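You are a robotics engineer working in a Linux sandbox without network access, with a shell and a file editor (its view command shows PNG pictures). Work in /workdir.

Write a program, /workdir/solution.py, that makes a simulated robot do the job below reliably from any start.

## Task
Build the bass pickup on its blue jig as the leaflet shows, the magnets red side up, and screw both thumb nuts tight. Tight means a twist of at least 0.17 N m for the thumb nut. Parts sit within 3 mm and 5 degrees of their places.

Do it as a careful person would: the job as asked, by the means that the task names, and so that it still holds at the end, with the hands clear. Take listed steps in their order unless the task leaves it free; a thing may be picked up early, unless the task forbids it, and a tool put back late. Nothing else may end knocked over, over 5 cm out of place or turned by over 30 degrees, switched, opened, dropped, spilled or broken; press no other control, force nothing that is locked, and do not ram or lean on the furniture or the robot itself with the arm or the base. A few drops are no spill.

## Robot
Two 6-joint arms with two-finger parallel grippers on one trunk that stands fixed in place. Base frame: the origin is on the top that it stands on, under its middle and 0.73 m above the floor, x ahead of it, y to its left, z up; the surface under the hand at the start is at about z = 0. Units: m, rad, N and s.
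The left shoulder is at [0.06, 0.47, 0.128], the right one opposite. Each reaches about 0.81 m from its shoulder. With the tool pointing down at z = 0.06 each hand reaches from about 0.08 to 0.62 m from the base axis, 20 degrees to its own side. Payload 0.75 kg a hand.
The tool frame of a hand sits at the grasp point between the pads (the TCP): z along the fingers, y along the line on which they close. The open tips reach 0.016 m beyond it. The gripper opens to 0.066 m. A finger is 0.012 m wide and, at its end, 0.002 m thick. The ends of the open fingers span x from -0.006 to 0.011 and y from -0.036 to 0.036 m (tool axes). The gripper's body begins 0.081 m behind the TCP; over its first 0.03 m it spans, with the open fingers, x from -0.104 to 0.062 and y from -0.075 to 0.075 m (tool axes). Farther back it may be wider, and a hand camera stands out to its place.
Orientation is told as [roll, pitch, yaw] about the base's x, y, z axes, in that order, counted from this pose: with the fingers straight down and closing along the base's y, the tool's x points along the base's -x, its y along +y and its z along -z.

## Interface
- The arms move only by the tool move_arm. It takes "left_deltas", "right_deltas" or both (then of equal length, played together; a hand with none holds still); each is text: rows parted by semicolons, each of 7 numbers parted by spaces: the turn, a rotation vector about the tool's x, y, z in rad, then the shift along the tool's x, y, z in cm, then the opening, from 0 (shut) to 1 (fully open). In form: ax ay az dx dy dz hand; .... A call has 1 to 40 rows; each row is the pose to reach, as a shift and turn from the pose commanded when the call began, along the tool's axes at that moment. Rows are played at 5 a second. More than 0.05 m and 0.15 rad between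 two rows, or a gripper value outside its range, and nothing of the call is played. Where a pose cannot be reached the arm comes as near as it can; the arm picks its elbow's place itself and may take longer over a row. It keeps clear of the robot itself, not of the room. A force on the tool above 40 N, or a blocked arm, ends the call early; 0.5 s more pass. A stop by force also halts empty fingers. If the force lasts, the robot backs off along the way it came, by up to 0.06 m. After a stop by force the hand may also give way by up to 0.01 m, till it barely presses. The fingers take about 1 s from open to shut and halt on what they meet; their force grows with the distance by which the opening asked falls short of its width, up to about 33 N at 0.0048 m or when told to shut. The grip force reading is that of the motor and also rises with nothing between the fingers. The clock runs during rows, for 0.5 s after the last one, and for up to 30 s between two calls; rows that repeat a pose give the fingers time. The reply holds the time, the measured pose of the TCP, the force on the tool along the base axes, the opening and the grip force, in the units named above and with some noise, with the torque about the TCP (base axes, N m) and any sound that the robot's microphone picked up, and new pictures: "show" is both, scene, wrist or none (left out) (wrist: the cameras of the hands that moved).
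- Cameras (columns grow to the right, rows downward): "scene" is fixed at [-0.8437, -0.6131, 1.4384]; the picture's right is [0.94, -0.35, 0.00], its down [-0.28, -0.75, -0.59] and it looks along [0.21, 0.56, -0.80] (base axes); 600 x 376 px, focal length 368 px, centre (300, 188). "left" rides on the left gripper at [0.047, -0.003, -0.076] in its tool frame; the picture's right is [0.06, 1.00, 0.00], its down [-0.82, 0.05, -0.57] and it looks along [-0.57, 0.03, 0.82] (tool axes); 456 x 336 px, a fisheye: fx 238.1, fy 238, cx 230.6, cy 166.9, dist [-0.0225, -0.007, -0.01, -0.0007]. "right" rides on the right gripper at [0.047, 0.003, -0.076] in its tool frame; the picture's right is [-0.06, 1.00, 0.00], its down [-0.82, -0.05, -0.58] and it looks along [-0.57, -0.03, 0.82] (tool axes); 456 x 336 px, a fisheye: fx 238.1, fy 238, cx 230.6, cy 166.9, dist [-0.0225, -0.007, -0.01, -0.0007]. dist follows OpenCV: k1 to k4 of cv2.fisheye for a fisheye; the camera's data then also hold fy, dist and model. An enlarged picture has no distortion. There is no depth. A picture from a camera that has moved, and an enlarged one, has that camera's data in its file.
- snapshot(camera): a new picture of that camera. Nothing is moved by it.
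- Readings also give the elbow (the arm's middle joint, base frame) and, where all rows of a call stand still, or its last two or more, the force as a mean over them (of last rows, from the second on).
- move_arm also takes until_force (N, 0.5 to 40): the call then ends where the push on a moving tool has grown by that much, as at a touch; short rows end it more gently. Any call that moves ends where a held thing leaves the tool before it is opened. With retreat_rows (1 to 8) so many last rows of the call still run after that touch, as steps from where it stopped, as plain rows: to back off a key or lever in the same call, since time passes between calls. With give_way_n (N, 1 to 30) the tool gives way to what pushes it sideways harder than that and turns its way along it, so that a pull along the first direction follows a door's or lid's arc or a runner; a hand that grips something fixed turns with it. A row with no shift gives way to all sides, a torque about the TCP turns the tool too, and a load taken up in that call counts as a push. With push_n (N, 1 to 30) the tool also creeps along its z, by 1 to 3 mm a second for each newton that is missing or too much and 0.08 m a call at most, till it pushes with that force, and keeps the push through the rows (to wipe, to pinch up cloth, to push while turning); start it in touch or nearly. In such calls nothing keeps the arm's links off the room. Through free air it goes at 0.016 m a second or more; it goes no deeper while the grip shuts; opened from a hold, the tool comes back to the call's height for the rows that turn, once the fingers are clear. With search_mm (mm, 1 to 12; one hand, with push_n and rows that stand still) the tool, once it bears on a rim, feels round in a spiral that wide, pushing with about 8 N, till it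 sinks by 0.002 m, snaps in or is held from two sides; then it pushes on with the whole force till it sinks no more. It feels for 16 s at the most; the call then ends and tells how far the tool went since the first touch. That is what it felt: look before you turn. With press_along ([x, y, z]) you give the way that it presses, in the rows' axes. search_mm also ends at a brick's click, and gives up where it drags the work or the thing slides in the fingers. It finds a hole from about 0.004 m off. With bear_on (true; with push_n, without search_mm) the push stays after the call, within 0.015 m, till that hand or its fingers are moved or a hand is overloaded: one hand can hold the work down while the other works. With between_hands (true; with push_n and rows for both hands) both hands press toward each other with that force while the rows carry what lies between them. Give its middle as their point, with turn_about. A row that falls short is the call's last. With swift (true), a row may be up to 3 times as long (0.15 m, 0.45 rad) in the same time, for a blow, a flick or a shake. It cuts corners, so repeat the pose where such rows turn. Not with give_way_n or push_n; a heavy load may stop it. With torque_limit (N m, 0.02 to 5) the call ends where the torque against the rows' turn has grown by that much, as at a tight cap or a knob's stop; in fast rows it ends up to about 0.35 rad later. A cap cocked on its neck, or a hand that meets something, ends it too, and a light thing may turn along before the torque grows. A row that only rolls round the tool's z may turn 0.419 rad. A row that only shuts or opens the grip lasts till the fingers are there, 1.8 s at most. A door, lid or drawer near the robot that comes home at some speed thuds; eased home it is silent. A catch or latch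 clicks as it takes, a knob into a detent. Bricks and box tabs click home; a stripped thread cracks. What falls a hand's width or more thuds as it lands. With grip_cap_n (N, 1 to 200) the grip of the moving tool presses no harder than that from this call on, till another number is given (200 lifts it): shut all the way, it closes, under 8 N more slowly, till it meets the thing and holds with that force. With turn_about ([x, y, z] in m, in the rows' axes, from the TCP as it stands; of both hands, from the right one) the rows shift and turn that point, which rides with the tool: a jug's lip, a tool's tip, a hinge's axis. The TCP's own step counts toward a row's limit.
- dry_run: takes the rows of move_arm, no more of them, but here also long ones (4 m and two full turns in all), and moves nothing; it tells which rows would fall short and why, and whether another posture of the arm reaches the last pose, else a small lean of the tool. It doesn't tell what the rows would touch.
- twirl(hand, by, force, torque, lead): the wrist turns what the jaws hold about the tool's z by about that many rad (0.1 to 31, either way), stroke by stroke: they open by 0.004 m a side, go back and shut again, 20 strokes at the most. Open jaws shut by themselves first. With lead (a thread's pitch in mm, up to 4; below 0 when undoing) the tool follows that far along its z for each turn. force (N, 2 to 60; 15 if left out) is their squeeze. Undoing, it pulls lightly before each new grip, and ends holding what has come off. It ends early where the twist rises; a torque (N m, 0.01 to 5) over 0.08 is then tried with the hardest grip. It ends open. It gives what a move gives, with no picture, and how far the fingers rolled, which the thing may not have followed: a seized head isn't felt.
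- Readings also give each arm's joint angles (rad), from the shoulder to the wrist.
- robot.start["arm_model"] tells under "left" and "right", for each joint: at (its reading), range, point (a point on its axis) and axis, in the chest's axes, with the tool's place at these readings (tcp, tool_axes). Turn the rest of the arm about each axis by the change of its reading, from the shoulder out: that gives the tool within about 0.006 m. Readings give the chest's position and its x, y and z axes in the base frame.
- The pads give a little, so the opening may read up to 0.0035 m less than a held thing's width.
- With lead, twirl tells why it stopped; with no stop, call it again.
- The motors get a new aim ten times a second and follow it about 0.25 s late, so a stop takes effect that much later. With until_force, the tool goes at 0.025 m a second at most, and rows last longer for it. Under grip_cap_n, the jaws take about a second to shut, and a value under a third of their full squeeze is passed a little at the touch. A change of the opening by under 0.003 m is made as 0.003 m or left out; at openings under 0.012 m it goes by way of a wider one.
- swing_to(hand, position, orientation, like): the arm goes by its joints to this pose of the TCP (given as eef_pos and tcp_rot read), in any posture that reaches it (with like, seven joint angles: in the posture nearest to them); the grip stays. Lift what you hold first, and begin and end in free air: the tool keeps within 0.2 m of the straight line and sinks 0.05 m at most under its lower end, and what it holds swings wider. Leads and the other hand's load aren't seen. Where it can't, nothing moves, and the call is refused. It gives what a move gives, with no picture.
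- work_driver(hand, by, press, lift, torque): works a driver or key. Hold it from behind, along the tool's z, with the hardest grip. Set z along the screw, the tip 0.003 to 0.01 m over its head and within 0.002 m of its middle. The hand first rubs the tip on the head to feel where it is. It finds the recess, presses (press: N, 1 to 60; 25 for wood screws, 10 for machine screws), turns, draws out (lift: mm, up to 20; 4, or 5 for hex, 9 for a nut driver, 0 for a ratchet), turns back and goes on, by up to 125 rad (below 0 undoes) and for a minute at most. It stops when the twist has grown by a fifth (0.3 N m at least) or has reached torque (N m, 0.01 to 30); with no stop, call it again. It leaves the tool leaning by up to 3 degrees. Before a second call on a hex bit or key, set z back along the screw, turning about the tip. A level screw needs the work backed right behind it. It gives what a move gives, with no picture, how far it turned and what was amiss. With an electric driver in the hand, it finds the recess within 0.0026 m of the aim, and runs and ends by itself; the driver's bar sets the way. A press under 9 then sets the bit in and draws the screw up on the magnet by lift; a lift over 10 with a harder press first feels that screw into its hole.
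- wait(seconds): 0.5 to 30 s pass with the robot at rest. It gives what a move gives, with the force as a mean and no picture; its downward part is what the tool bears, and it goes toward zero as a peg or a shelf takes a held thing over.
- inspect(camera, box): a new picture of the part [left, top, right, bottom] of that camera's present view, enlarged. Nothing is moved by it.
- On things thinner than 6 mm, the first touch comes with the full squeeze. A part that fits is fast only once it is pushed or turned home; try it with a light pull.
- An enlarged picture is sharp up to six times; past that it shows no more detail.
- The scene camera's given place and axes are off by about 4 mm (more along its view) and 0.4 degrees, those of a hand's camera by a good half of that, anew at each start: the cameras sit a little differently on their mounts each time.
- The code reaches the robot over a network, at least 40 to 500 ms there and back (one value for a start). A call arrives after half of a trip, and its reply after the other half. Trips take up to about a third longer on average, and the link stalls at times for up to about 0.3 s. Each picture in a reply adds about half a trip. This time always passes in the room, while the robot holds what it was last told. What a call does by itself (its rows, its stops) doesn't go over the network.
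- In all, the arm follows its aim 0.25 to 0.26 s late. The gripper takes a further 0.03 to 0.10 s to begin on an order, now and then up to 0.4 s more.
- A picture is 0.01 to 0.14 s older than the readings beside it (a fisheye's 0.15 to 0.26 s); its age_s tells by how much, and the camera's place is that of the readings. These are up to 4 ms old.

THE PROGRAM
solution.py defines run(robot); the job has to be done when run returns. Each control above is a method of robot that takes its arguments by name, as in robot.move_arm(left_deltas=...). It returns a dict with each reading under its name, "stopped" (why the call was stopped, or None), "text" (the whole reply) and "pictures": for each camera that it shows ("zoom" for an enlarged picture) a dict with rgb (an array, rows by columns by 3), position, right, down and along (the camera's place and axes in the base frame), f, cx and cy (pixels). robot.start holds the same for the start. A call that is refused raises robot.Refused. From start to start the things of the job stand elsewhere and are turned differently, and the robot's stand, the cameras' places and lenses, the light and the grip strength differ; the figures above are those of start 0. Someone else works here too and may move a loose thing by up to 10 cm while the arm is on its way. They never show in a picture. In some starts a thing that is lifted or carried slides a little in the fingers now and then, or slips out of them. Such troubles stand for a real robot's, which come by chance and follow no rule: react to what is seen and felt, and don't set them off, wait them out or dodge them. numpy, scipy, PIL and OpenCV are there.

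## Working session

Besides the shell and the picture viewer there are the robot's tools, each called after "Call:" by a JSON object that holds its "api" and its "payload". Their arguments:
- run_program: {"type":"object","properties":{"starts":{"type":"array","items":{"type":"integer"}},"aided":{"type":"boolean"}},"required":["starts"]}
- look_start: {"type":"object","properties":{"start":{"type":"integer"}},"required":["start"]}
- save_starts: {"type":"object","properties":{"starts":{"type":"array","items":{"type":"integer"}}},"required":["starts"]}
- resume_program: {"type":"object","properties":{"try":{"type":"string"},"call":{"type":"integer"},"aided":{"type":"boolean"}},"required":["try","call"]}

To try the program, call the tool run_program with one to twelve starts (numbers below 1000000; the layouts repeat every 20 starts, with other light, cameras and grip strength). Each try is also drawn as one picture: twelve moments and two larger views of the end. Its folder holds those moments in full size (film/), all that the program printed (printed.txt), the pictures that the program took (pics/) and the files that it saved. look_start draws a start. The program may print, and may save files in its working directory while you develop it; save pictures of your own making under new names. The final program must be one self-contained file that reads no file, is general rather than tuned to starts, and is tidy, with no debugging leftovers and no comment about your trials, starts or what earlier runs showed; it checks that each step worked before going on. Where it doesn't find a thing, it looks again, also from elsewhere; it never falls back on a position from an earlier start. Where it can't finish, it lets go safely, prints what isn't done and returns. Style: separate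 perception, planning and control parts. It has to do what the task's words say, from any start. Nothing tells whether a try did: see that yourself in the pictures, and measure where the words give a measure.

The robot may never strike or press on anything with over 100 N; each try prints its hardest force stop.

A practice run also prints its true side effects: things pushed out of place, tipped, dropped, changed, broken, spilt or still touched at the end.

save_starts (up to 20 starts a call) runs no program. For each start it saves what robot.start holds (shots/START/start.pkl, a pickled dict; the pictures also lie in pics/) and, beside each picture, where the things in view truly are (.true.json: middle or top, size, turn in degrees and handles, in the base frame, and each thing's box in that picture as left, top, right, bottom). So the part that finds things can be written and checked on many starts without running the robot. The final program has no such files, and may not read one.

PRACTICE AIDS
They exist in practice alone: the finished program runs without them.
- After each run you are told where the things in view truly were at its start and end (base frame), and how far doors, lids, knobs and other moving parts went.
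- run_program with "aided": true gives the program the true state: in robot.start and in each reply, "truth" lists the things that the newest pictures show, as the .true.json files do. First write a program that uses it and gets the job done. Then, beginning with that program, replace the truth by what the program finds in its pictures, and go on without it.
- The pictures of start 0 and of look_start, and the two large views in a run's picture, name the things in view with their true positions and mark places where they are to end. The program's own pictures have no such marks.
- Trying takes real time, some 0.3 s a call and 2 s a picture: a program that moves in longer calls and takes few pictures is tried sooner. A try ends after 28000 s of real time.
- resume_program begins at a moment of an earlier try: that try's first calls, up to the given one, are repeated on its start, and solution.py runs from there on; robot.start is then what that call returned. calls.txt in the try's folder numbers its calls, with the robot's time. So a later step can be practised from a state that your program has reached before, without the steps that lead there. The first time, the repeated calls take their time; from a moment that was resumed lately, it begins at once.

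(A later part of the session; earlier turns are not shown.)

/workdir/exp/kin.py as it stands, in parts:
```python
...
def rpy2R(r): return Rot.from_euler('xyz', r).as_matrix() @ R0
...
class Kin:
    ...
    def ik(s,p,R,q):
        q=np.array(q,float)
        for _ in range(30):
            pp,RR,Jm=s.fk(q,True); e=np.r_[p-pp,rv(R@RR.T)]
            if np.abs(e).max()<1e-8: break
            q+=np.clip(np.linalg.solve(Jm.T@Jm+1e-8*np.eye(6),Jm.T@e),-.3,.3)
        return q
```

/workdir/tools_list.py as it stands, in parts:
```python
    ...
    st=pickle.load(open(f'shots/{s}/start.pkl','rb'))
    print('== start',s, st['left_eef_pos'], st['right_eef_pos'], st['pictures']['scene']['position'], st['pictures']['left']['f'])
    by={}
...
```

Call:
{"api": "run_program", "payload": {"starts": [0,21,42], "aided": true}}

```text
start 0: the program ran to its end; ended at 116 s after 108 calls; force stops 0; side effects: none; picture: runs/006_start0/film.png
truly, at the start (base frame, m): baseplate middle [0.23, 0.24, 0.021], turned -90.0 degrees; spacer frame middle [0.315, 0.24, 0.024], turned -90.0 degrees; bar magnet middle [0.388, 0.275, 0.023], turned -90.0 degrees; bar magnet middle [0.388, 0.205, 0.023], turned -90.0 degrees; wound coil middle [0.166, -0.162, 0.015], turned -98.0 degrees; wound coil middle [0.429, -0.203, 0.021], turned -92.0 degrees; pole piece middle [0.384, -0.043, 0.025], turned 57.0 degrees; pole piece middle [0.465, -0.234, 0.025], turned -45.0 degrees; pole piece middle [0.234, -0.257, 0.025], turned 106.0 degrees; pole piece middle [0.316, -0.244, 0.025], turned 46.0 degrees; pole piece middle [0.438, -0.102, 0.025], turned -175.0 degrees; pole piece middle [0.431, -0.139, 0.025], turned 178.0 degrees; pole piece middle [0.219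, -0.128, 0.025], turned -166.0 degrees; pole piece middle [0.379, -0.271, 0.025], turned -151.0 degrees; pickup cover middle [0.428, 0.035, 0.02], turned -90.0 degrees; thumb nut middle [0.132, -0.059, 0.013], turned -101.0 degrees
truly, at the end (base frame, m): baseplate middle [0.23, 0.24, 0.021], turned -90.0 degrees; spacer frame middle [0.315, 0.24, 0.024], turned -90.0 degrees; bar magnet middle [0.388, 0.275, 0.023], turned -90.0 degrees; bar magnet middle [0.388, 0.205, 0.023], turned -90.0 degrees; wound coil middle [0.166, -0.162, 0.015], turned -98.0 degrees; wound coil middle [0.429, -0.203, 0.021], turned -92.0 degrees; pole piece middle [0.384, -0.043, 0.025], turned 57.0 degrees; pole piece middle [0.465, -0.234, 0.025], turned -45.0 degrees; pole piece middle [0.234, -0.257, 0.025], turned 106.0 degrees; pole piece middle [0.316, -0.244, 0.025], turned 46.0 degrees; pole piece middle [0.438, -0.102, 0.025], turned -175.0 degrees; pole piece middle [0.431, -0.139, 0.025], turned 178.0 degrees; pole piece middle [0.219, -0.128, 0.025], turned -166.0 degrees; pole piece middle [0.379, -0.271, 0.025], turned -151.0 degrees; pickup cover middle [0.428, 0.035, 0.02], turned -90.0 degrees; thumb nut middle [0.132, -0.059, 0.013], turned -101.0 degrees
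[0.14, 0.237, 0.09] [0, -0.3, 0] left hand would fall short: row 1 (row 1: the arm would meet the robot's body; short by 0.039 m and 0.052 rad; no clear posture reaches the last pose from here; it does with the tool turned by [-0.175, 0.192, -0.052] rad about the base axes) ['stopped', 'left hand would fall short', 'truth', 'pictures']
[0.14, 0.237, 0.09] [0, 0, 0] every row is in reach ['stopped', 'every row is in reach', 'truth', 'pictures']
[0.14, 0.237, 0.03] [0, 0, 1.57] every row is in reach ['stopped', 'every row is in reach', 'truth', 'pictures']
[0.13, 0.0, 0.03] [0, 0, 0] left hand would fall short: row 1 (row 1: the arm would meet the robot's body; short by 0.058 m and 0.0 rad; no clear posture reaches the last pose from here; it does with the tool turned by [-0.192, 0.192, 0.0] rad about the base axes) ['stopped', 'left hand would fall short', 'truth', 'pictures']
[0.13, 0.0, 0.03] [0, 0, -1.57] left hand would fall short: row 1 (row 1: the arm would meet the robot's body; short by 0.059 m and 0.279 rad; no clear posture reaches the last pose from here; it does with the tool turned by [0.0, 0.262, 0.0] rad about the base axes) ['stopped', 'left hand would fall short', 'truth', 'pictures']
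[0.13, 0.0, 0.03] [0, 0, 1.57] left hand would fall short: row 1 (row 1: the arm would meet the robot's body; short by 0.058 m and 0.279 rad; no clear posture reaches the last pose from here; it does with the tool turned by [-0.192, 0.192, 0.0] rad about the base axes) ['stopped', 'left hand would fall short', 'truth', 'pictures']
[0.13, 0.0, 0.03] [0, 0, 3.0] left hand would fall short: row 1 (row 1: joint 6 at its end (1 is at the shoulder); short by 0.124 m and 1.152 rad; no clear posture reaches the last pose from here; it does with the tool turned by [-0.157, 0.209, 0.0] rad about the base axes) ['stopped', 'left hand would fall short', 'truth', 'pictures']
[0.1, 0.1, 0.03] [0, 0, -1.57] left hand would fall short: row 1 (row 1: the arm would meet the robot's body; short by 0.063 m and 0.314 rad; no clear posture reaches the last pose from here; it does with the tool turned by [0.0, 0.262, 0.0] rad about the base axes) ['stopped', 'left hand would fall short', 'truth', 'pictures']

start 21: the program ran to its end; ended at 94 s after 108 calls; force stops 0; side effects: none; picture: runs/006_start21/film.png
truly, at the start (base frame, m): baseplate middle [0.23, 0.24, 0.021], turned -90.0 degrees; spacer frame middle [0.315, 0.24, 0.024], turned -90.0 degrees; bar magnet middle [0.388, 0.275, 0.023], turned -90.0 degrees; bar magnet middle [0.388, 0.205, 0.023], turned -90.0 degrees; wound coil middle [0.172, -0.109, 0.017], turned 161.0 degrees; wound coil middle [0.274, -0.17, 0.025], turned -90.0 degrees; pole piece middle [0.384, 0.105, 0.025], turned -54.0 degrees; pole piece middle [0.16, -0.163, 0.013], turned -49.0 degrees; pole piece middle [0.275, -0.247, 0.025], turned 171.0 degrees; pole piece middle [0.157, -0.238, 0.005], turned 88.0 degrees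; pole piece middle [0.398, -0.28, 0.025], turned -69.0 degrees; pole piece middle [0.422, 0.108, 0.025], turned 178.0 degrees; pole piece middle [0.305, -0.165, 0.025], turned -85.0 degrees; pickup cover middle [0.443, -0.017, 0.02], turned 75.0 degrees; thumb nut middle [0.136, -0.02, 0.013], turned -67.0 degrees; thumb nut middle [0.119, 0.046, 0.013], turned 41.0 degrees
truly, at the end (base frame, m): baseplate middle [0.23, 0.24, 0.021], turned -90.0 degrees; spacer frame middle [0.315, 0.24, 0.024], turned -90.0 degrees; bar magnet middle [0.388, 0.275, 0.023], turned -90.0 degrees; bar magnet middle [0.388, 0.205, 0.023], turned -90.0 degrees; wound coil middle [0.172, -0.109, 0.017], turned 161.0 degrees; wound coil middle [0.274, -0.17, 0.025], turned -90.0 degrees; pole piece middle [0.384, 0.105, 0.025], turned -54.0 degrees; pole piece middle [0.16, -0.163, 0.013], turned -49.0 degrees; pole piece middle [0.275, -0.247, 0.025], turned 171.0 degrees; pole piece middle [0.157, -0.238, 0.005], turned 88.0 degrees; pole piece middle [0.398, -0.28, 0.025], turned -69.0 degrees; pole piece middle [0.422, 0.108, 0.025], turned 178.0 degrees; pole piece middle [0.305, -0.165, 0.025], turned -85.0 degrees; pickup cover middle [0.443, -0.017, 0.02], turned 75.0 degrees; thumb nut middle [0.136, -0.02, 0.013], turned -67.0 degrees; thumb nut middle [0.119, 0.046, 0.013], turned 41.0 degrees
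[0.14, 0.237, 0.09] [0, -0.3, 0] left hand would fall short: row 1 (row 1: the arm would meet the robot's body; short by 0.039 m and 0.052 rad; no clear posture reaches the last pose from here; it does with the tool turned by [-0.175, 0.192, -0.052] rad about the base axes) ['stopped', 'left hand would fall short', 'truth', 'pictures']
[0.14, 0.237, 0.09] [0, 0, 0] every row is in reach ['stopped', 'every row is in reach', 'truth', 'pictures']
[0.14, 0.237, 0.03] [0, 0, 1.57] every row is in reach ['stopped', 'every row is in reach', 'truth', 'pictures']
[0.13, 0.0, 0.03] [0, 0, 0] left hand would fall short: row 1 (row 1: the arm would meet the robot's body; short by 0.056 m and 0.0 rad; no clear posture reaches the last pose from here; it does with the tool turned by [-0.192, 0.192, 0.0] rad about the base axes) ['stopped', 'left hand would fall short', 'truth', 'pictures']
[0.13, 0.0, 0.03] [0, 0, -1.57] left hand would fall short: row 1 (row 1: the arm would meet the robot's body; short by 0.057 m and 0.279 rad; no clear posture reaches the last pose from here; it does with the tool turned by [0.0, 0.262, 0.0] rad about the base axes) ['stopped', 'left hand would fall short', 'truth', 'pictures']
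[0.13, 0.0, 0.03] [0, 0, 1.57] left hand would fall short: row 1 (row 1: the arm would meet the robot's body; short by 0.056 m and 0.279 rad; no clear posture reaches the last pose from here; it does with the tool turned by [-0.192, 0.192, 0.0] rad about the base axes) ['stopped', 'left hand would fall short', 'truth', 'pictures']
[0.13, 0.0, 0.03] [0, 0, 3.0] left hand would fall short: row 1 (row 1: joint 6 at its end (1 is at the shoulder); short by 0.122 m and 1.152 rad; no clear posture reaches the last pose from here; it does with the tool turned by [-0.157, 0.209, 0.0] rad about the base axes) ['stopped', 'left hand would fall short', 'truth', 'pictures']
[0.1, 0.1, 0.03] [0, 0, -1.57] left hand would fall short: row 1 (row 1: the arm would meet the robot's body; short by 0.062 m and 0.314 rad; no clear posture reaches the last pose from here; it does with the tool turned by [0.0, 0.262, 0.0] rad about the base axes) ['stopped', 'left hand would fall short', 'truth', 'pictures']

start 42: the program ran to its end; ended at 125 s after 108 calls; force stops 0; side effects: none; picture: runs/006_start42/film.png
truly, at the start (base frame, m): baseplate middle [0.23, 0.24, 0.021], turned -90.0 degrees; spacer frame middle [0.315, 0.24, 0.024], turned -90.0 degrees; bar magnet middle [0.388, 0.275, 0.023], turned -90.0 degrees; bar magnet middle [0.388, 0.205, 0.023], turned -90.0 degrees; wound coil middle [0.154, -0.126, 0.011], turned 98.0 degrees; wound coil middle [0.274, -0.17, 0.025], turned -90.0 degrees; pole piece middle [0.43, -0.237, 0.025], turned 38.0 degrees; pole piece middle [0.395, 0.006, 0.025], turned 110.0 degrees; pole piece middle [0.244, -0.21, 0.025], turned -23.0 degrees; pole piece middle [0.337, -0.29, 0.025], turned -120.0 degrees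; pole piece middle [0.475, -0.249, 0.025], turned -26.0 degrees; pole piece middle [0.418, -0.036, 0.025], turned -97.0 degrees; pickup cover middle [0.375, 0.357, 0.02], turned -176.0 degrees; thumb nut middle [0.228, -0.027, 0.025], turned -38.0 degrees; thumb nut middle [0.2, 0.115, 0.025], turned 119.0 degrees; pickup jig middle [0.32, 0.035, 0.04], turned -90.0 degrees
truly, at the end (base frame, m): baseplate middle [0.23, 0.24, 0.021], turned -90.0 degrees; spacer frame middle [0.315, 0.24, 0.024], turned -90.0 degrees; bar magnet middle [0.388, 0.275, 0.023], turned -90.0 degrees; bar magnet middle [0.388, 0.205, 0.023], turned -90.0 degrees; wound coil middle [0.154, -0.126, 0.011], turned 98.0 degrees; wound coil middle [0.274, -0.17, 0.025], turned -90.0 degrees; pole piece middle [0.43, -0.237, 0.025], turned 38.0 degrees; pole piece middle [0.395, 0.006, 0.025], turned 110.0 degrees; pole piece middle [0.244, -0.21, 0.025], turned -23.0 degrees; pole piece middle [0.337, -0.29, 0.025], turned -120.0 degrees; pole piece middle [0.475, -0.249, 0.025], turned -26.0 degrees; pole piece middle [0.418, -0.036, 0.025], turned -97.0 degrees; pickup cover middle [0.375, 0.357, 0.02], turned -176.0 degrees; thumb nut middle [0.228, -0.027, 0.025], turned -38.0 degrees; thumb nut middle [0.2, 0.115, 0.025], turned 119.0 degrees; pickup jig middle [0.32, 0.035, 0.04], turned -90.0 degrees
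[0.14, 0.237, 0.09] [0, -0.3, 0] left hand would fall short: row 1 (row 1: the arm would meet the robot's body; short by 0.04 m and 0.052 rad; no clear posture reaches the last pose from here; it does with the tool turned by [-0.175, 0.192, -0.052] rad about the base axes) ['stopped', 'left hand would fall short', 'truth', 'pictures']
[0.14, 0.237, 0.09] [0, 0, 0] every row is in reach ['stopped', 'every row is in reach', 'truth', 'pictures']
[0.14, 0.237, 0.03] [0, 0, 1.57] every row is in reach ['stopped', 'every row is in reach', 'truth', 'pictures']
[0.13, 0.0, 0.03] [0, 0, 0] left hand would fall short: row 1 (row 1: the arm would meet the robot's body; short by 0.056 m and 0.0 rad; no clear posture reaches the last pose from here; it does with the tool turned by [-0.192, 0.192, 0.0] rad about the base axes) ['stopped', 'left hand would fall short', 'truth', 'pictures']
[0.13, 0.0, 0.03] [0, 0, -1.57] left hand would fall short: row 1 (row 1: the arm would meet the robot's body; short by 0.057 m and 0.279 rad; no clear posture reaches the last pose from here; it does with the tool turned by [0.0, 0.262, 0.0] rad about the base axes) ['stopped', 'left hand would fall short', 'truth', 'pictures']
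[0.13, 0.0, 0.03] [0, 0, 1.57] left hand would fall short: row 1 (row 1: the arm would meet the robot's body; short by 0.056 m and 0.279 rad; no clear posture reaches the last pose from here; it does with the tool turned by [-0.192, 0.192, 0.0] rad about the base axes) ['stopped', 'left hand would fall short', 'truth', 'pictures']
[0.13, 0.0, 0.03] [0, 0, 3.0] left hand would fall short: row 1 (row 1: joint 6 at its end (1 is at the shoulder); short by 0.122 m and 1.152 rad; no clear posture reaches the last pose from here; it does with the tool turned by [-0.157, 0.209, 0.0] rad about the base axes) ['stopped', 'left hand would fall short', 'truth', 'pictures']
[0.1, 0.1, 0.03] [0, 0, -1.57] left hand would fall short: row 1 (row 1: the arm would meet the robot's body; short by 0.062 m and 0.314 rad; no clear posture reaches the last pose from here; it does with the tool turned by [0.0, 0.262, 0.0] rad about the base axes) ['stopped', 'left hand would fall short', 'truth', 'pictures']
```

```bash
cd /workdir; ls runs
```

```text
002_start1
003_start0
004_start0
005_start0
005_start13
006_start0
006_start21
006_start42
```

```bash
cd /workdir; cat > exp/a2.py <<'E'
import sys; sys.path.insert(0,'exp')
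from kin import *
np.set_printoptions(linewidth=200,suppress=True)
for run in ('006_start0','006_start21'):
    log=pickle.load(open(f'runs/{run}/log.pkl','rb')); K=Kin({'arm_model':pickle.load(open(f'runs/{run}/model.pkl','rb'))},'left')
    q0=None
    for k,e in enumerate(log):
        if 'qc' not in e: continue
        r=e['r'];q=K.ik(np.array(r['left_eef_pos']),rpy2R(r['left_tcp_rot']),np.array(r['left_joint angles'])[J])
        if q0 is None: q0=e['qc']
        if run.endswith('21') and e['tag']=='q': continue
        print(e['tag'],round(r['time'],1),'%4.0f'%((e['qc']-q0)[0]*1e3),'meas',np.round((q-q0)*1e3,1),'err',np.round((q-e['qc'])*1e3,1),np.round((np.array(r['left_eef_pos'])-e['cp'])*1e3,1))
E
python3 exp/a2.py
```

```text
q 6.9    0 meas [ 4.9 10.4 -6.9  5.4 -2.   0.3] err [ 4.9 10.4 -6.9  5.4 -2.   0.3] [ 0.4 -3.4 -1.4]
q 8.2    3 meas [ 4.3  9.2 -5.4  7.3 -3.4 -0.2] err [ 1.3  6.2 -2.4  4.3 -6.4 -3.2] [ 0.8 -2.  -1.3]
q 9.1    6 meas [ 4.5  8.9 -5.1  7.3 -3.4 -0. ] err [-1.5  2.9  0.9  1.3 -9.4 -6. ] [ 1.3 -0.7 -1.1]
q 10.4    9 meas [ 4.2  8.6 -5.  10.7  9.4  4.1] err [-4.8 -0.4  4.   1.7  0.4 -4.9] [-0.4  1.8 -0.9]
q 11.4   12 meas [ 7.9  8.9 -5.4 10.1  8.6  9.1] err [-4.1 -3.1  6.6 -1.9 -3.4 -2.9] [-0.2  2.2 -0.8]
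q 12.7   15 meas [ 9.1  7.7 -5.  22.4  8.9 10.4] err [-5.9 -7.3 10.   7.4 -6.1 -4.6] [-1.2  1.5 -0.3]
q 13.9   18 meas [12.6  9.7 -6.6 24.4 10.8 10.9] err [-5.4 -8.3 11.4  6.4 -7.2 -7.1] [-1.4  1.7 -0.4]
q 15.2   21 meas [ 16.6  12.6 -11.5  25.3  17.2  12.6] err [-4.4 -8.4  9.5  4.3 -3.8 -8.4] [-1.3  1.8  0.1]
q 16.1   24 meas [ 20.3  12.5 -12.5  25.3  18.2  16.3] err [ -3.7 -11.5  11.5   1.3  -5.8  -7.7] [-1.3  2.1  0.6]
q 17.4   27 meas [ 23.3  21.2 -20.8  30.1  23.4  17.1] err [-3.7 -5.8  6.2  3.1 -3.6 -9.9] [-0.5  1.2  0.2]
q 18.4   30 meas [ 26.7  21.2 -21.2  30.2  23.7  20.4] err [-3.3 -8.8  8.8  0.2 -6.3 -9.6] [-0.5  1.6  0.5]
q 19.7   27 meas [ 27.3  25.2 -24.7  33.3  29.9  24.7] err [ 0.3 -1.8  2.3  6.3  2.9 -2.3] [-1.7 -0.2  0. ]
q 20.6   24 meas [ 25.8  25.4 -25.4  34.2  24.8  24.7] err [ 1.8  1.4 -1.4 10.2  0.8  0.7] [-1.2 -2.1 -0. ]
q 22.0   21 meas [ 26.1  25.2 -25.4  28.6  18.7  21.5] err [ 5.1  4.2 -4.4  7.6 -2.3  0.5] [-0.3 -3.4 -0.2]
q 22.9   18 meas [ 20.2  25.1 -24.5  28.5  18.1  14.7] err [ 2.2  7.1 -6.5 10.5  0.1 -3.3] [ 0.  -3.2 -0.5]
q 24.2   15 meas [ 19.1  24.1 -19.6  22.8  14.2  14.3] err [ 4.1  9.1 -4.6  7.8 -0.8 -0.7] [-0.5 -3.  -1.6]
q 25.2   12 meas [ 17.7  23.9 -19.3  22.8  14.2  12.9] err [ 5.7 11.9 -7.3 10.8  2.2  0.9] [-0.9 -3.9 -1.8]
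q 26.5    9 meas [ 13.9  21.4 -18.3  20.8  13.2  12. ] err [ 4.9 12.4 -9.3 11.8  4.2  3. ] [-0.6 -4.  -1.4]
q 27.5    6 meas [ 13.2  19.  -17.4  14.5  12.6   5.4] err [  7.2  13.  -11.4   8.5   6.6  -0.6] [-0.6 -4.3 -1. ]
q 28.8    3 meas [ 8.2  8.4 -6.4 14.   1.4  0.5] err [ 5.2  5.4 -3.4 11.  -1.6 -2.5] [-1.1 -3.6 -0.8]
q 29.7    0 meas [ 5.7  5.5 -4.1  7.9 -0.2 -2.1] err [ 5.7  5.5 -4.1  7.9 -0.2 -2.1] [-0.9 -3.3 -0.6]
q 31.0   -3 meas [ 4.6  2.9 -1.8  7.9  0.1 -3.2] err [ 7.6  5.9 -4.8 10.9  3.1 -0.2] [-1.8 -4.  -0.6]
q 32.0   -6 meas [ 2.   2.  -1.2  1.9 -2.  -2.9] err [ 8.   8.  -7.2  7.9  4.   3.1] [-1.1 -3.9 -0.6]
q 33.3   -9 meas [-2.  -0.2  3.4  1.9 -4.3 -6.9] err [ 7.   8.8 -5.6 10.9  4.7  2.1] [-1.8 -3.7 -1.2]
q 34.3  -12 meas [ -4.5  -7.7  10.7  -6.  -14.   -9.6] err [ 7.5  4.3 -1.3  6.  -2.   2.4] [-1.4 -3.2 -1. ]
q 35.6  -15 meas [ -9.   -7.7  11.5  -6.  -14.8 -11.1] err [ 6.   7.3 -3.5  9.   0.2  3.9] [-1.2 -3.3 -1.3]
q 36.5  -18 meas [-13.7  -8.2  12.1  -5.9 -14.9 -15.9] err [ 4.3  9.8 -5.9 12.1  3.1  2.1] [-1.1 -3.4 -1.5]
q 37.8  -21 meas [-14.9 -11.2  14.  -12.2 -15.  -22.1] err [ 6.1  9.8 -7.   8.8  6.  -1.1] [-1.3 -3.3 -1.2]
q 38.8  -24 meas [-20.9 -18.5  21.2 -13.7 -26.  -29.1] err [ 3.1  5.5 -2.8 10.3 -2.  -5.1] [-0.6 -2.9 -1. ]
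q 40.1  -27 meas [-21.6 -19.4  23.  -19.1 -28.7 -29.3] err [ 5.4  7.6 -4.   7.9 -1.7 -2.3] [-0.5 -3.3 -1.3]
q 41.0  -30 meas [-23.5 -22.1  25.1 -18.4 -30.8 -29.4] err [ 6.5  7.9 -4.9 11.6 -0.8  0.6] [-1.  -4.2 -1.2]
q 42.3  -27 meas [-24.4 -23.5  28.3 -18.4 -32.5 -30.3] err [ 2.6  3.5  1.3  8.6 -5.5 -3.3] [-0.8 -2.2 -1.4]
q 43.3  -24 meas [-24.7 -23.7  28.5 -18.4 -32.6 -30.6] err [-0.7  0.3  4.5  5.6 -8.6 -6.6] [-0.3 -0.7 -1.3]
q 44.6  -21 meas [-24.  -22.9  27.5 -17.8 -27.9 -28.2] err [-3.  -1.9  6.5  3.2 -6.9 -7.2] [-0.5  0.7 -1.1]
q 45.5  -18 meas [-24.8 -23.5  26.5 -14.6 -22.2 -27.7] err [-6.8 -5.5  8.5  3.4 -4.2 -9.7] [-0.7  2.3 -0.6]
q 46.8  -15 meas [-20.9 -22.7  25.9 -14.1 -17.9 -24.1] err [-5.9 -7.7 10.9  0.9 -2.9 -9.1] [-1.4  3.  -0.5]
q 47.8  -12 meas [-16.9 -22.   21.7 -10.3 -16.6 -22.9] err [ -4.9 -10.    9.7   1.7  -4.6 -10.9] [-1.   2.1  0.5]
q 49.1   -9 meas [-15.1 -14.5  15.6  -6.5  -9.3 -17. ] err [-6.1 -5.5  6.6  2.5 -0.3 -8. ] [-0.8  2.3 -0. ]
q 50.0   -6 meas [-13.1 -13.5  15.5  -4.  -10.6 -14.2] err [-7.1 -7.5  9.5  2.  -4.6 -8.2] [-0.6  2.7 -0.2]
q 51.3   -3 meas [ -9.4 -10.4  10.8  -1.8  -7.9 -11.5] err [-6.4 -7.4  7.8  1.2 -4.9 -8.5] [-0.1  2.2  0.2]
q 52.3    0 meas [ -9.2  -6.3   7.5   3.7  -3.5 -11. ] err [ -9.2  -6.3   7.5   3.7  -3.5 -11. ] [-0.1  2.7 -0. ]
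d1 55.0    8 meas [ 10.1 -11.6 -24.3 -22.7  13.6  21.3] err [ 1.8  2.2  3.2  6.3 -5.2 -3.4] [-1.1 -1.3 -1.6]
d2 59.3    6 meas [  4.9  14.2   1.5  30.7  19.1 -34.8] err [-1.5  0.4 -1.1  4.6  0.1 -5. ] [ 0.1 -0.5  0.2]
d1 62.0   21 meas [ 24.6 -30.3  16.  -12.9  22.4  -0.4] err [ 3.2 -2.3  2.2  6.6  0.6 -2.9] [-1.9 -1.2  0.1]
d2 66.3  -12 meas [-12.8  -7.  -27.2 -13.7   8.4   1.5] err [-0.8 -2.3  1.1  8.9 -1.8 -7.3] [-0.7 -1.1  0.4]
d1 69.0    7 meas [ 5.7 -4.4 27.9 37.5  9.5  2.4] err [-1.3  2.6 -1.9  8.6 -1.6 -6.6] [ 0.1 -1.5 -0.2]
d2 73.3   11 meas [ 10.1  -6.8 -20.1  19.6  -2.3 -13.8] err [-1.2 -0.1  1.8  6.3 -3.8 -2.4] [-0.3 -0.7 -0.4]
d1 76.0   -1 meas [ -2.2  20.1  28.3  -2.3   1.6 -15.4] err [-1.3 -3.3  2.2  6.2 -2.7 -4.7] [-0.5 -0.5  0.4]
d2 80.4    6 meas [  7.6  -5.4  -8.4  30.2 -17.8   1.4] err [ 2.   4.3 -1.9  6.7 -1.4 -6. ] [-0.4 -1.9 -0.8]
d1 40.7    8 meas [  8.9 -14.3 -20.4 -23.2  10.2  24.5] err [ 0.7 -0.5  7.2  5.8 -8.6 -0.3] [-1.3 -0.6 -1.8]
d2 44.5    6 meas [  5.4  10.9   4.7  36.6  15.7 -32.3] err [-1.  -2.9  2.1 10.5 -3.2 -2.4] [-0.8 -1.3  0.4]
d1 46.8   21 meas [ 19.1 -25.9  12.1 -10.8  19.3  -5. ] err [-2.4  2.1 -1.7  8.7 -2.5 -7.4] [ 0.3 -1.2 -0.2]
d2 50.7  -12 meas [-13.1  -7.4 -23.7 -15.6   6.6   6.1] err [-1.1 -2.8  4.6  6.9 -3.7 -2.7] [-1.1 -0.3 -0.4]
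d1 52.9    7 meas [ 7.4 -5.7 27.3 36.5  7.1 -0.5] err [ 0.4  1.3 -2.5  7.7 -4.1 -9.5] [ 0.5 -2.2  0.3]
d2 56.8   11 meas [  8.4  -7.7 -19.1  15.6  -2.3 -13.6] err [-2.9 -1.   2.8  2.3 -3.9 -2.3] [ 0.2  0.5 -0.4]
d1 59.1   -1 meas [ -2.8  18.2  25.   -5.7   4.  -12.4] err [-2.  -5.1 -1.1  2.8 -0.2 -1.7] [ 0.6 -0.3  1.8]
d2 62.9    6 meas [  5.6 -10.9  -4.2  29.3 -21.    2.8] err [-0.1 -1.1  2.3  5.9 -4.6 -4.5] [-0.4 -0.9 -0.2]
```

```bash
cd /workdir; cat > exp/vis.py <<'E'
import numpy as np, cv2, pickle
from scipy.spatial.transform import Rotation as Rot
from scipy.optimize import least_squares
def T(R=np.eye(3), p=(0,0,0)):
    M=np.eye(4);M[:3,:3]=R;M[:3,3]=p;return M
def inv(M): return T(M[:3,:3].T,-M[:3,:3].T@M[:3,3])
def tw(x): return T(Rot.from_rotvec(x[3:6]).as_matrix(),x[:3])
def untw(M): return np.r_[M[:3,3],Rot.from_matrix(M[:3,:3]).as_rotvec()]
def ap(M,P): return P@M[:3,:3].T+M[:3,3]
def yawT(p,deg): return T(Rot.from_euler('z',deg,degrees=True).as_matrix(),p)
class View:
    def __init__(s,pic):
        s.rgb=pic['rgb'];s.f=pic['f'];s.c=np.array([pic['cx'],pic['cy']]);s.dist=pic.get('dist')
        s.pose=T(Rot.from_matrix(np.array([pic['right'],pic['down'],pic['along']]).T).as_matrix(),pic['position'])
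        s.img=cv2.GaussianBlur(np.sqrt(s.rgb.astype(np.float32)+6)*16,(0,0),0.7)
    def px(s,C):
        if s.dist is None: return C[...,:2]/C[...,2:]*s.f+s.c-0.5
        r=np.hypot(C[...,0],C[...,1])+1e-12;th=np.arctan2(r,C[...,2]);k=s.dist;t2=th*th
        return C[...,:2]*(s.f*th*(1+t2*(k[0]+t2*(k[1]+t2*(k[2]+t2*k[3]))))/r)[...,None]+s.c-0.5
def line(a,b,step=0.002,m=0.0007):
    a,b=np.array(a,float),np.array(b,float);L=np.linalg.norm(b-a);n=max(2,int(round(L/step)));t=np.linspace(m/L,1-m/L,n)[:,None]
    return np.hstack([a+(b-a)*t,np.tile((b-a)/L,(n,1))])
def rect(x0,x1,y0,y1,z,**k):
    c=[(x0,y0,z),(x1,y0,z),(x1,y1,z),(x0,y1,z)];return np.vstack([line(c[i],c[(i+1)%4],**k) for i in range(4)])
def circ(x,y,z,r,n=16,hole=True):
    a=np.arange(n)*2*np.pi/n;s=-1 if hole else 1
    return np.c_[x+r*np.cos(a),y+r*np.sin(a),np.full(n,z),-s*np.sin(a),s*np.cos(a),np.zeros(n)]
def measure(v,M,E,reach,pol=0,thr=3):
    C=ap(M,E[:,:3]);u=v.px(C);t=v.px(C+E[:,3:6]@M[:3,:3].T*1e-4)-u;t/=np.linalg.norm(t,axis=1)[:,None]+1e-12;n=np.c_[-t[:,1],t[:,0]]
    s=np.arange(-reach-1,reach+1.01,0.5);prof=0
    for o in(-1,0,1):
        g=(u[:,None]+n[:,None]*s[None,:,None]+o*t[:,None]).astype(np.float32)
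        prof=prof+cv2.remap(v.img,g[...,0],g[...,1],cv2.INTER_LINEAR,borderMode=cv2.BORDER_REPLICATE)/3
    d=prof[:,2:]-prof[:,:-2];G=np.linalg.norm(d,axis=2)/1.732
    if np.any(pol): G=G*(np.reshape(pol,(-1,1))*d.sum(2)>=0)
    s=s[1:-1];pk=(G[:,1:-1]>=G[:,2:])&(G[:,1:-1]>G[:,:-2])
    k=np.argmax(np.minimum(G[:,1:-1],25)*pk*np.exp(-0.5*(s[1:-1]/(0.6*reach))**2),axis=1)+1;i=np.arange(len(E))
    a,b,c=G[i,k-1],G[i,k],G[i,k+1];off=s[k]+0.25*(a-c)/np.minimum(a-2*b+c,-1e-6)
    h,w=v.img.shape[:2];ok=(b>thr)&pk[i,k-1]&(u[:,0]>2)&(u[:,0]<w-3)&(u[:,1]>2)&(u[:,1]<h-3)&(C[:,2]>0)
    return u+n*np.where(ok,off,0)[:,None],n,ok
def fit(v,M,E,reaches=(12,8,5,3,2),pol=0):
    for reach in reaches:
        m,n,ok=measure(v,M,E,reach,pol)
        f=lambda x:((v.px(ap(M@tw(x),E[ok,:3]))-m[ok])*n[ok]).sum(1)
        r=least_squares(f,np.zeros(6),loss='cauchy',f_scale=max(0.3,reach/6),x_scale=[1e-3]*3+[1e-2]*3,max_nfev=15);M=M@tw(r.x)
    return M,(np.abs(r.fun)<1).sum()/len(E),np.median(np.abs(r.fun))
def coarse(v,M,E,shift=70,rots=range(-8,9,2),scales=(0.94,1,1.06)):
    g=v.img.mean(2);gx=cv2.Sobel(g,cv2.CV_32F,1,0)/8;gy=cv2.Sobel(g,cv2.CV_32F,0,1)/8;z=gx+1j*gy;m=np.abs(z)+1e-6
    z=(z/m)**2*np.minimum(m/8,1);F=cv2.GaussianBlur(np.dstack([z.real,z.imag]).astype(np.float32),(0,0),2);F=cv2.copyMakeBorder(F,shift,shift,shift,shift,0)
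    best=(-1e9,)
    for a in rots:
      for sc in scales:
        Mi=M@yawT((0,0,0),a);Mi[:3,3]*=sc
        C=ap(Mi,E[:,:3]);u=v.px(C);t=v.px(C+E[:,3:6]@Mi[:3,:3].T*1e-4)-u;zz=-(t[:,0]+1j*t[:,1])**2;zz/=np.abs(zz)
        K=np.zeros((*g.shape,2),np.float32);ui=np.round(u).astype(int);ok=((ui>=0)&(ui<g.shape[::-1])).all(1)
        K[ui[ok,1],ui[ok,0]]=np.c_[zz.real,zz.imag][ok]
        S=cv2.matchTemplate(F,K,cv2.TM_CCORR);_,s,_,loc=cv2.minMaxLoc(S)
        if s>best[0]: best=(s,Mi,np.array(loc)-shift)
    _,Mi,d=best;Mi=Mi.copy();Mi[:2,3]+=d/v.f*Mi[2,3];return Mi
def draw(v,items,k=1):
    im=cv2.resize(v.rgb,None,fx=k,fy=k,interpolation=cv2.INTER_CUBIC).copy()
    for M,E in items:
        for p in (v.px(ap(M,E[:,:3]))+0.5)*k:
            if 0<=p[0]<im.shape[1] and 0<=p[1]<im.shape[0]: im[int(p[1]),int(p[0])]=(0,255,0)
    return im
def frame_model(g):
    pitch,row,rh,peg,rp,stud,rs,s0,s1,sw=np.array(g)*1e-3
    E=[rect(-.07,.07,-.025,.025,0)]
    for sy in(-1,1):
        E+=[circ((i-1.5)*pitch,sy*row,0,rh) for i in range(4)]+[circ(sx*peg,sy*row,0,rp,8) for sx in(-1,1)]
        E+=[circ(sy*stud,0,0,rs,12)]
    for a,b in((s0,s1),(-s1,-s0)):
        c=[(a,-sw,0),(a,sw,0),(b,sw,0),(b,-sw,0)]
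        E+=[line(c[i],c[(i+1)%4],step=np.linalg.norm(np.subtract(c[i],c[(i+1)%4]))/(12 if i%2 else 4)) for i in range(4)]
    return np.vstack(E)
E
cat > exp/a3.py <<'E'
import sys; sys.path.insert(0,'exp')
from vis import *
np.set_printoptions(linewidth=200,suppress=True,precision=2)
g=np.array([19,12,5.3,40,2.3,60,3.3,2,37,4.5]);E=frame_model(g);F=yawT((.315,.24,.028),-90)
log=pickle.load(open('runs/005_start0/log.pkl','rb'))+pickle.load(open('runs/005_start13/log.pkl','rb'))
V=[View(e['pic']) for e in log if e['tag']=='frame'];Ms=[]
for v in V:
    M=coarse(v,inv(v.pose)@F,E);M,s,r=fit(v,M,E,pol=0);Ms.append(M);print(s,r,untw(F@inv(M)@inv(v.pose))[3:]*57.3)
for it in range(3):
    E=frame_model(g);ms=[measure(v,M,E,2) for v,M in zip(V,Ms)]
    def f(x):
        E=frame_model(x[:10]);return np.concatenate([((v.px(ap(M@tw(x[10+6*i:16+6*i]),E[ok,:3]))-m[ok])*n[ok]).sum(1) for i,(v,M,(m,n,ok)) in enumerate(zip(V,Ms,ms))])
    r=least_squares(f,np.r_[g,np.zeros(6*len(V))],loss='cauchy',f_scale=0.3,x_scale='jac');g=r.x[:10];Ms=[M@tw(r.x[10+6*i:16+6*i]) for i,M in enumerate(Ms)];print(g,np.median(abs(r.fun)))
cv2.imwrite('view/a.png',np.hstack([draw(v,[(M,frame_model(g))],1.5) for v,M in list(zip(V,Ms))[::5]])[...,::-1])
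E
python3 exp/a3.py
```

```text
0.7648401826484018 0.2600530663267566 [-2.88  1.18 -2.36]
0.7899543378995434 0.2276318098600994 [-0.96  0.89 -2.57]
0.8515981735159818 0.2465022048426977 [-1.62  0.46 -2.61]
0.8515981735159818 0.18315118662423516 [-0.8   1.01 -2.63]
0.7602739726027398 0.2991747805551982 [-0.41  0.34  0.95]
0.7990867579908676 0.2103417381716581 [-0.91 -0.23  0.72]
0.867579908675799 0.24003072022144473 [-0.91 -0.74  0.68]
0.863013698630137 0.18378752043278068 [-0.95 -0.27  0.68]
[18.98 11.58  5.07 39.46  2.15 59.91  3.25  2.14 36.84  4.34] 0.07641177790287221
[18.98 11.58  5.08 39.46  2.19 59.92  3.25  2.14 36.83  4.35] 0.06656490044344975
[18.98 11.58  5.08 39.46  2.19 59.92  3.25  2.14 36.83  4.35] 0.06579007773679958
```

```bash
cd /workdir; cat > exp/a4.py <<'E'
import sys; sys.path.insert(0,'exp')
from vis import *
from kin import Kin,rpy2R,J
np.set_printoptions(linewidth=200,suppress=True,precision=2)
g=np.array([19,11.6,5.1,39.5,2.2,60,3.25,2.15,36.85,4.35]);E=frame_model(g);F=yawT((.315,.24,.028),-90)
out={}
for run in ('006_start0','006_start21','006_start42'):
    log=pickle.load(open(f'runs/{run}/log.pkl','rb')); K=Kin({'arm_model':pickle.load(open(f'runs/{run}/model.pkl','rb'))},'left')
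    D=[]
    for e in log:
        if 'pic' not in e: continue
        v=View(e['pic']);M=coarse(v,inv(v.pose)@F,E,shift=90);M,s,r=fit(v,M,E)
        a=e['arm'];tool=T(rpy2R(a['left_tcp_rot']),a['left_eef_pos']);mount=inv(tool)@v.pose
        if not D: mount0=mount
        tool=v.pose@inv(mount0)
        q=K.ik(tool[:3,3],tool[:3,:3],np.array(a['left_joint angles'])[J])
        true=F@inv(M)@inv(mount0)
        qt=K.ik(true[:3,3],true[:3,:3],q)
        D.append(dict(q=q,true=true,tool=tool,M=M,cam=v.pose,tag=e['tag'],s=s,f=a['left_ft_force']))
        if run.endswith('t0') or e['tag']=='g': print(e['tag'],'%.2f %.2f'%(s,r),'q',q,'dp',(true[:3,3]-tool[:3,3])*1e3,'dr',Rot.from_matrix(true[:3,:3]@tool[:3,:3].T).as_rotvec()*57.3,'dq',np.round((qt-q)*1e3,1))
    out[run]=D;print()
pickle.dump(out,open('exp/d4.pkl','wb'))
E
python3 exp/a4.py
```

```text
f 0.94 0.09 q [ 0.62 -0.03  2.1   0.    1.07 -0.95] dp [-0.9   2.52  2.7 ] dr [-1.51  0.58 -2.48] dq [-22.6 -14.7   7.5  31.3   1.7 -80.8]
f 0.94 0.09 q [ 0.62 -0.03  2.1   0.    1.07 -0.95] dp [-0.88  2.57  2.69] dr [-1.51  0.58 -2.48] dq [-22.7 -14.7   7.6  31.2   1.7 -80.9]
f 0.94 0.09 q [ 0.62 -0.03  2.1   0.01  1.07 -0.95] dp [-0.91  2.52  2.71] dr [-1.51  0.56 -2.48] dq [-22.4 -14.8   7.7  30.9   1.5 -80.4]
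f 0.92 0.08 q [ 0.63 -0.03  2.1   0.01  1.08 -0.94] dp [-0.53  2.9   2.77] dr [-1.53  0.6  -2.48] dq [-24.2 -14.4   6.9  30.6   2.5 -82.1]
f 0.91 0.08 q [ 0.63 -0.03  2.1   0.02  1.09 -0.94] dp [-0.79  2.5   3.16] dr [-1.62  0.38 -2.52] dq [-21.8 -17.1   8.8  29.2   0.  -79.7]
f 0.89 0.08 q [ 0.64 -0.03  2.1   0.02  1.09 -0.94] dp [-0.87  2.39  2.94] dr [-1.59  0.55 -2.48] dq [-22.  -15.2   7.5  30.4   2.  -79.7]
f 0.88 0.08 q [ 0.65 -0.02  2.09  0.03  1.1  -0.93] dp [-0.76  2.39  2.82] dr [-1.6   0.58 -2.49] dq [-22.1 -14.5   7.3  30.2   2.  -79.8]
f 0.87 0.07 q [ 0.65 -0.02  2.08  0.03  1.1  -0.93] dp [-0.79  2.47  2.76] dr [-1.59  0.54 -2.49] dq [-21.8 -14.8   8.   29.6   1.3 -79.3]
f 0.89 0.08 q [ 0.64 -0.02  2.08  0.03  1.09 -0.94] dp [-0.85  2.5   2.83] dr [-1.57  0.58 -2.48] dq [-22.1 -14.6   7.5  30.3   2.3 -79.8]
f 0.90 0.08 q [ 0.64 -0.02  2.09  0.02  1.09 -0.94] dp [-0.86  2.37  2.96] dr [-1.57  0.6  -2.48] dq [-22.  -14.6   6.9  30.8   2.8 -80.1]
f 0.93 0.09 q [ 0.63 -0.02  2.09  0.01  1.09 -0.95] dp [-0.37  2.32  2.95] dr [-1.57  0.54 -2.5 ] dq [-22.6 -14.    6.   30.3   1.8 -80.5]
f 0.93 0.08 q [ 0.62 -0.03  2.11  0.01  1.07 -0.95] dp [-0.83  2.48  3.03] dr [-1.53  0.59 -2.48] dq [-22.8 -15.    6.6  31.4   3.  -81.1]
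f 0.94 0.08 q [ 0.62 -0.04  2.11  0.    1.07 -0.96] dp [-0.99  2.53  2.94] dr [-1.49  0.58 -2.5 ] dq [-22.4 -15.2   7.   31.    2.8 -80.6]
f 1.00 0.09 q [ 0.61 -0.05  2.12 -0.01  1.06 -0.96] dp [-1.19  2.27  2.79] dr [-1.46  0.57 -2.47] dq [-21.6 -15.1   7.2  31.3   2.2 -79.6]
f 1.00 0.10 q [ 0.61 -0.05  2.12 -0.01  1.06 -0.97] dp [-0.87  2.43  2.92] dr [-1.46  0.57 -2.48] dq [-22.7 -14.7   6.2  31.3   3.  -81. ]
f 1.00 0.07 q [ 0.6  -0.06  2.13 -0.01  1.05 -0.98] dp [-1.01  2.16  2.8 ] dr [-1.42  0.54 -2.47] dq [-21.8 -14.4   6.1  31.6   2.7 -80. ]
f 1.00 0.08 q [ 0.59 -0.06  2.13 -0.02  1.05 -0.98] dp [-0.94  2.26  2.8 ] dr [-1.41  0.52 -2.51] dq [-22.2 -14.7   6.3  31.6   2.1 -81.1]
f 1.00 0.09 q [ 0.59 -0.06  2.14 -0.02  1.05 -0.98] dp [-1.02  2.45  2.71] dr [-1.39  0.57 -2.5 ] dq [-22.7 -14.5   6.4  31.8   2.7 -81.6]
f 1.00 0.08 q [ 0.59 -0.06  2.13 -0.01  1.06 -0.98] dp [-0.54  2.33  2.71] dr [-1.48  0.43 -2.53] dq [-23.  -14.7   6.7  31.    0.1 -82. ]
f 1.00 0.08 q [ 0.6  -0.06  2.13 -0.01  1.06 -0.97] dp [-1.04  2.82  2.71] dr [-1.43  0.54 -2.5 ] dq [-23.5 -15.6   7.8  31.3   2.  -82. ]
f 1.00 0.08 q [ 0.61 -0.05  2.12 -0.    1.06 -0.97] dp [-0.76  2.57  2.75] dr [-1.45  0.58 -2.5 ] dq [-23.3 -14.1   6.1  31.1   3.  -81.7]
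f 1.00 0.08 q [ 0.61 -0.05  2.12  0.    1.07 -0.96] dp [-0.88  2.46  2.8 ] dr [-1.48  0.56 -2.48] dq [-22.6 -14.5   6.6  30.9   2.7 -80.6]
f 0.93 0.08 q [ 0.63 -0.05  2.08 -0.02  1.09 -0.93] dp [-1.06  2.43  2.53] dr [-1.43  0.66 -2.55] dq [-22.5 -14.1   6.9  32.3   1.7 -81.2]
f 0.92 0.08 q [ 0.62 -0.03  2.11  0.03  1.09 -0.99] dp [-0.82  2.24  2.89] dr [-1.62  0.54 -2.47] dq [-21.8 -14.7   7.1  29.8   2.2 -79.5]
f 0.99 0.08 q [ 0.64 -0.07  2.12 -0.01  1.1  -0.95] dp [-1.1   2.52  2.63] dr [-1.48  0.7  -2.54] dq [-23.  -14.9   7.   31.1   2.6 -81.5]
f 0.91 0.07 q [ 0.61 -0.05  2.08 -0.01  1.08 -0.95] dp [-1.2   2.65  2.8 ] dr [-1.45  0.53 -2.53] dq [-22.4 -15.8   8.1  31.6   1.3 -80.7]
f 1.00 0.09 q [ 0.62 -0.05  2.14  0.04  1.08 -0.95] dp [-0.86  2.31  2.9 ] dr [-1.62  0.51 -2.48] dq [-22.2 -15.1   7.3  29.6   2.5 -80. ]
f 0.89 0.09 q [ 0.63 -0.05  2.09  0.02  1.07 -0.97] dp [-1.08  2.61  2.77] dr [-1.45  0.53 -2.52] dq [-22.4 -14.8   7.7  31.9   2.6 -80.6]
f 0.99 0.09 q [ 0.62 -0.02  2.14 -0.    1.08 -0.97] dp [-0.88  2.13  2.82] dr [-1.6   0.67 -2.43] dq [-21.8 -14.4   6.3  29.9   2.7 -79.8]
f 0.89 0.08 q [ 0.63 -0.05  2.1   0.03  1.06 -0.95] dp [-0.78  2.8   2.78] dr [-1.47  0.48 -2.5 ] dq [-23.5 -14.7   7.6  32.1   2.5 -81.8]
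g 0.84 0.07 q [ 0.85 -0.05  2.12  0.    1.07  0.84] dp [-3.34  1.73  3.47] dr [-1.    0.78 -2.49] dq [-10.  -18.5   8.5  25.1   6.9 -65.1]
g 0.99 0.06 q [ 0.91  0.08  1.87 -0.    1.19  1.92] dp [-2.81 -0.06  2.9 ] dr [-0.79  1.01 -2.62] dq [ -6.2  -8.3   0.5  24.2   8.4 -60.8]
g 1.00 0.09 q [ 0.91  0.21  1.55 -0.    1.38  2.47] dp [-2.04 -0.72  2.08] dr [-0.7   1.12 -2.91] dq [ -6.1  -1.7  -4.6  23.3   9.1 -61.1]
g 0.98 0.09 q [ 0.74  0.23  1.75 -0.01  1.56 -0.04] dp [-1.51  1.47  3.34] dr [-2.35  1.84 -2.35] dq [-16.2 -13.    5.8  25.8   3.6 -73.1]
g 0.98 0.06 q [ 0.55  0.05  1.92  0.    1.18 -1.75] dp [-0.12  1.41  3.12] dr [-1.57  0.49 -2.61] dq [-19.1  -9.9   1.5  29.7   3.  -75.9]
g 1.00 0.09 q [ 0.73 -0.06  1.77 -0.22  1.65 -0.83] dp [-1.37  2.21  1.22] dr [-1.83  1.91 -2.88] dq [-22.2 -13.3   5.4  29.8  -3.9 -79. ]
g 1.00 0.08 q [ 0.32 -0.17  2.28  0.36  0.96 -1.45] dp [0.4  2.91 3.51] dr [-1.47 -0.88 -2.16] dq [-28.  -11.6   4.6  30.3   9.9 -82.1]
g 1.00 0.10 q [0.57 0.12 1.65 0.38 1.7  0.85] dp [0.36 0.47 5.03] dr [-2.83  0.42 -2.36] dq [-15.6  -2.9  -5.7  25.4  14.  -64.5]
g 1.00 0.08 q [ 1.06 -0.28  1.99  0.    1.44  1.06] dp [-3.8   1.71  3.35] dr [-0.89  1.1  -3.  ] dq [ -9.1 -14.8   2.3  24.8   9.3 -64.4]
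g 0.94 0.08 q [ 0.65 -0.    2.11  0.01  1.02 -0.92] dp [-0.77  2.62  2.99] dr [-1.41  0.57 -2.45] dq [-21.8 -15.2   7.4  31.    2.5 -80.4]

g 0.84 0.11 q [ 0.84 -0.05  2.11  0.    1.07  0.84] dp [ 1.46 -2.46 -0.15] dr [-0.32  0.25 -0.74] dq [ -2.8   8.1  -8.9   8.2  -0.4 -19.6]
g 0.84 0.12 q [ 0.91  0.08  1.87 -0.    1.19  1.91] dp [ 2.11 -0.56 -1.33] dr [-0.19 -0.18 -0.69] dq [ -3.4   4.2  -0.6  -0.4  -8.  -15.2]
g 1.00 0.13 q [ 0.9   0.21  1.55 -0.    1.38  2.46] dp [ 1.06  0.65 -2.23] dr [-0.01 -0.57 -0.69] dq [  0.7  -2.2  10.8  -7.8 -14.9  -9.9]
g 0.98 0.12 q [ 0.74  0.23  1.75 -0.01  1.55 -0.04] dp [-0.88 -2.13 -1.9 ] dr [-0.01  0.57 -0.62] dq [ 4.3  9.5 -5.   3.8  2.6 -8.7]
g 0.97 0.09 q [ 0.54  0.04  1.92  0.    1.18 -1.76] dp [-3.46  0.33 -1.03] dr [ 0.56 -0.53 -0.68] dq [ 12.  -10.   16.3 -14.3  -9.2   5.6]
g 1.00 0.10 q [ 0.73 -0.06  1.77 -0.22  1.65 -0.84] dp [-2.39 -0.44 -1.97] dr [ 0.16  0.14 -0.59] dq [ 7.3 -3.  10.6 -1.  -4.5 -2. ]
g 0.97 0.18 q [ 0.32 -0.18  2.28  0.36  0.97 -1.45] dp [-2.55 -1.32 -0.94] dr [ 0.53 -0.15 -0.84] dq [ 13.6  -2.8   4.3 -11.2  -2.4   4.2]
g 0.95 0.22 q [0.57 0.12 1.66 0.39 1.69 0.85] dp [ 2.73 -1.83 -2.6 ] dr [-0.21  0.72 -0.47] dq [ -2.9  20.  -13.4   6.    6.7 -11.2]
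g 1.00 0.09 q [ 1.06 -0.29  1.98 -0.    1.44  1.07] dp [ 1.03 -2.64 -0.21] dr [-0.19  0.16 -0.7 ] dq [ -1.7   8.3  -6.9   4.2  -3.1 -14.4]
g 0.91 0.09 q [ 0.66 -0.    2.11  0.    1.02 -0.91] dp [-2.34 -1.69 -1.09] dr [ 0.4  -0.01 -0.77] dq [12.2  2.   1.8 -6.6  0.4  2.1]

g 0.87 0.06 q [ 0.83 -0.05  2.12  0.    1.07  0.83] dp [ 0.55 -2.75 -2.53] dr [-1.73  0.47 -0.58] dq [-12.6   1.7   8.1  31.1 -25.9 -38. ]
g 1.00 0.05 q [ 0.91  0.06  1.89 -0.01  1.19  1.92] dp [-2.19 -0.73 -2.62] dr [-1.8   0.69 -0.74] dq [-10.2  -9.5  21.9  31.8 -29.4 -35.3]
g 1.00 0.08 q [ 0.9   0.2   1.56 -0.    1.38  2.46] dp [-4.16 -0.78 -3.18] dr [-1.71  0.52 -0.98] dq [ -3.4 -15.8  33.1  26.4 -34.8 -26.1]
g 0.97 0.09 q [ 0.74  0.23  1.75 -0.02  1.56 -0.04] dp [-0.47 -3.92 -5.07] dr [-2.22  0.91 -0.61] dq [ -8.2   4.1   8.5  29.5 -27.  -32.8]
g 0.97 0.05 q [ 0.55  0.04  1.92  0.    1.18 -1.75] dp [-2.4  -6.58 -2.65] dr [-1.74 -0.25 -0.69] dq [  6.1  -4.1  15.1  25.9 -30.3 -16.3]
g 1.00 0.08 q [ 0.73 -0.06  1.77 -0.22  1.64 -0.84] dp [-0.99 -4.78 -5.85] dr [-2.05  0.89 -1.14] dq [ -6.2  -0.4  13.6  31.4 -31.1 -25.4]
g 1.00 0.08 q [ 0.31 -0.17  2.27  0.36  0.97 -1.46] dp [ 2.45 -6.03 -0.7 ] dr [-1.28 -0.99 -0.22] dq [  7.    4.1   4.2  27.1 -27.5 -20.3]
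g 0.99 0.08 q [0.57 0.11 1.66 0.38 1.69 0.85] dp [ 0.31 -2.07 -3.04] dr [-2.44  0.16 -0.41] dq [-11.8  -2.   18.7  28.6 -24.  -38.8]
g 0.97 0.06 q [ 1.05 -0.29  1.98 -0.    1.44  1.05] dp [-0.95 -2.47 -2.11] dr [-1.78  0.97 -1.07] dq [-15.   -5.5  12.6  31.1 -24.9 -38. ]
g 0.91 0.08 q [ 0.65 -0.    2.11  0.01  1.02 -0.93] dp [ 0.05 -6.75 -2.68] dr [-1.66 -0.01 -0.57] dq [  2.2   7.    2.4  27.8 -26.7 -22.6]
```

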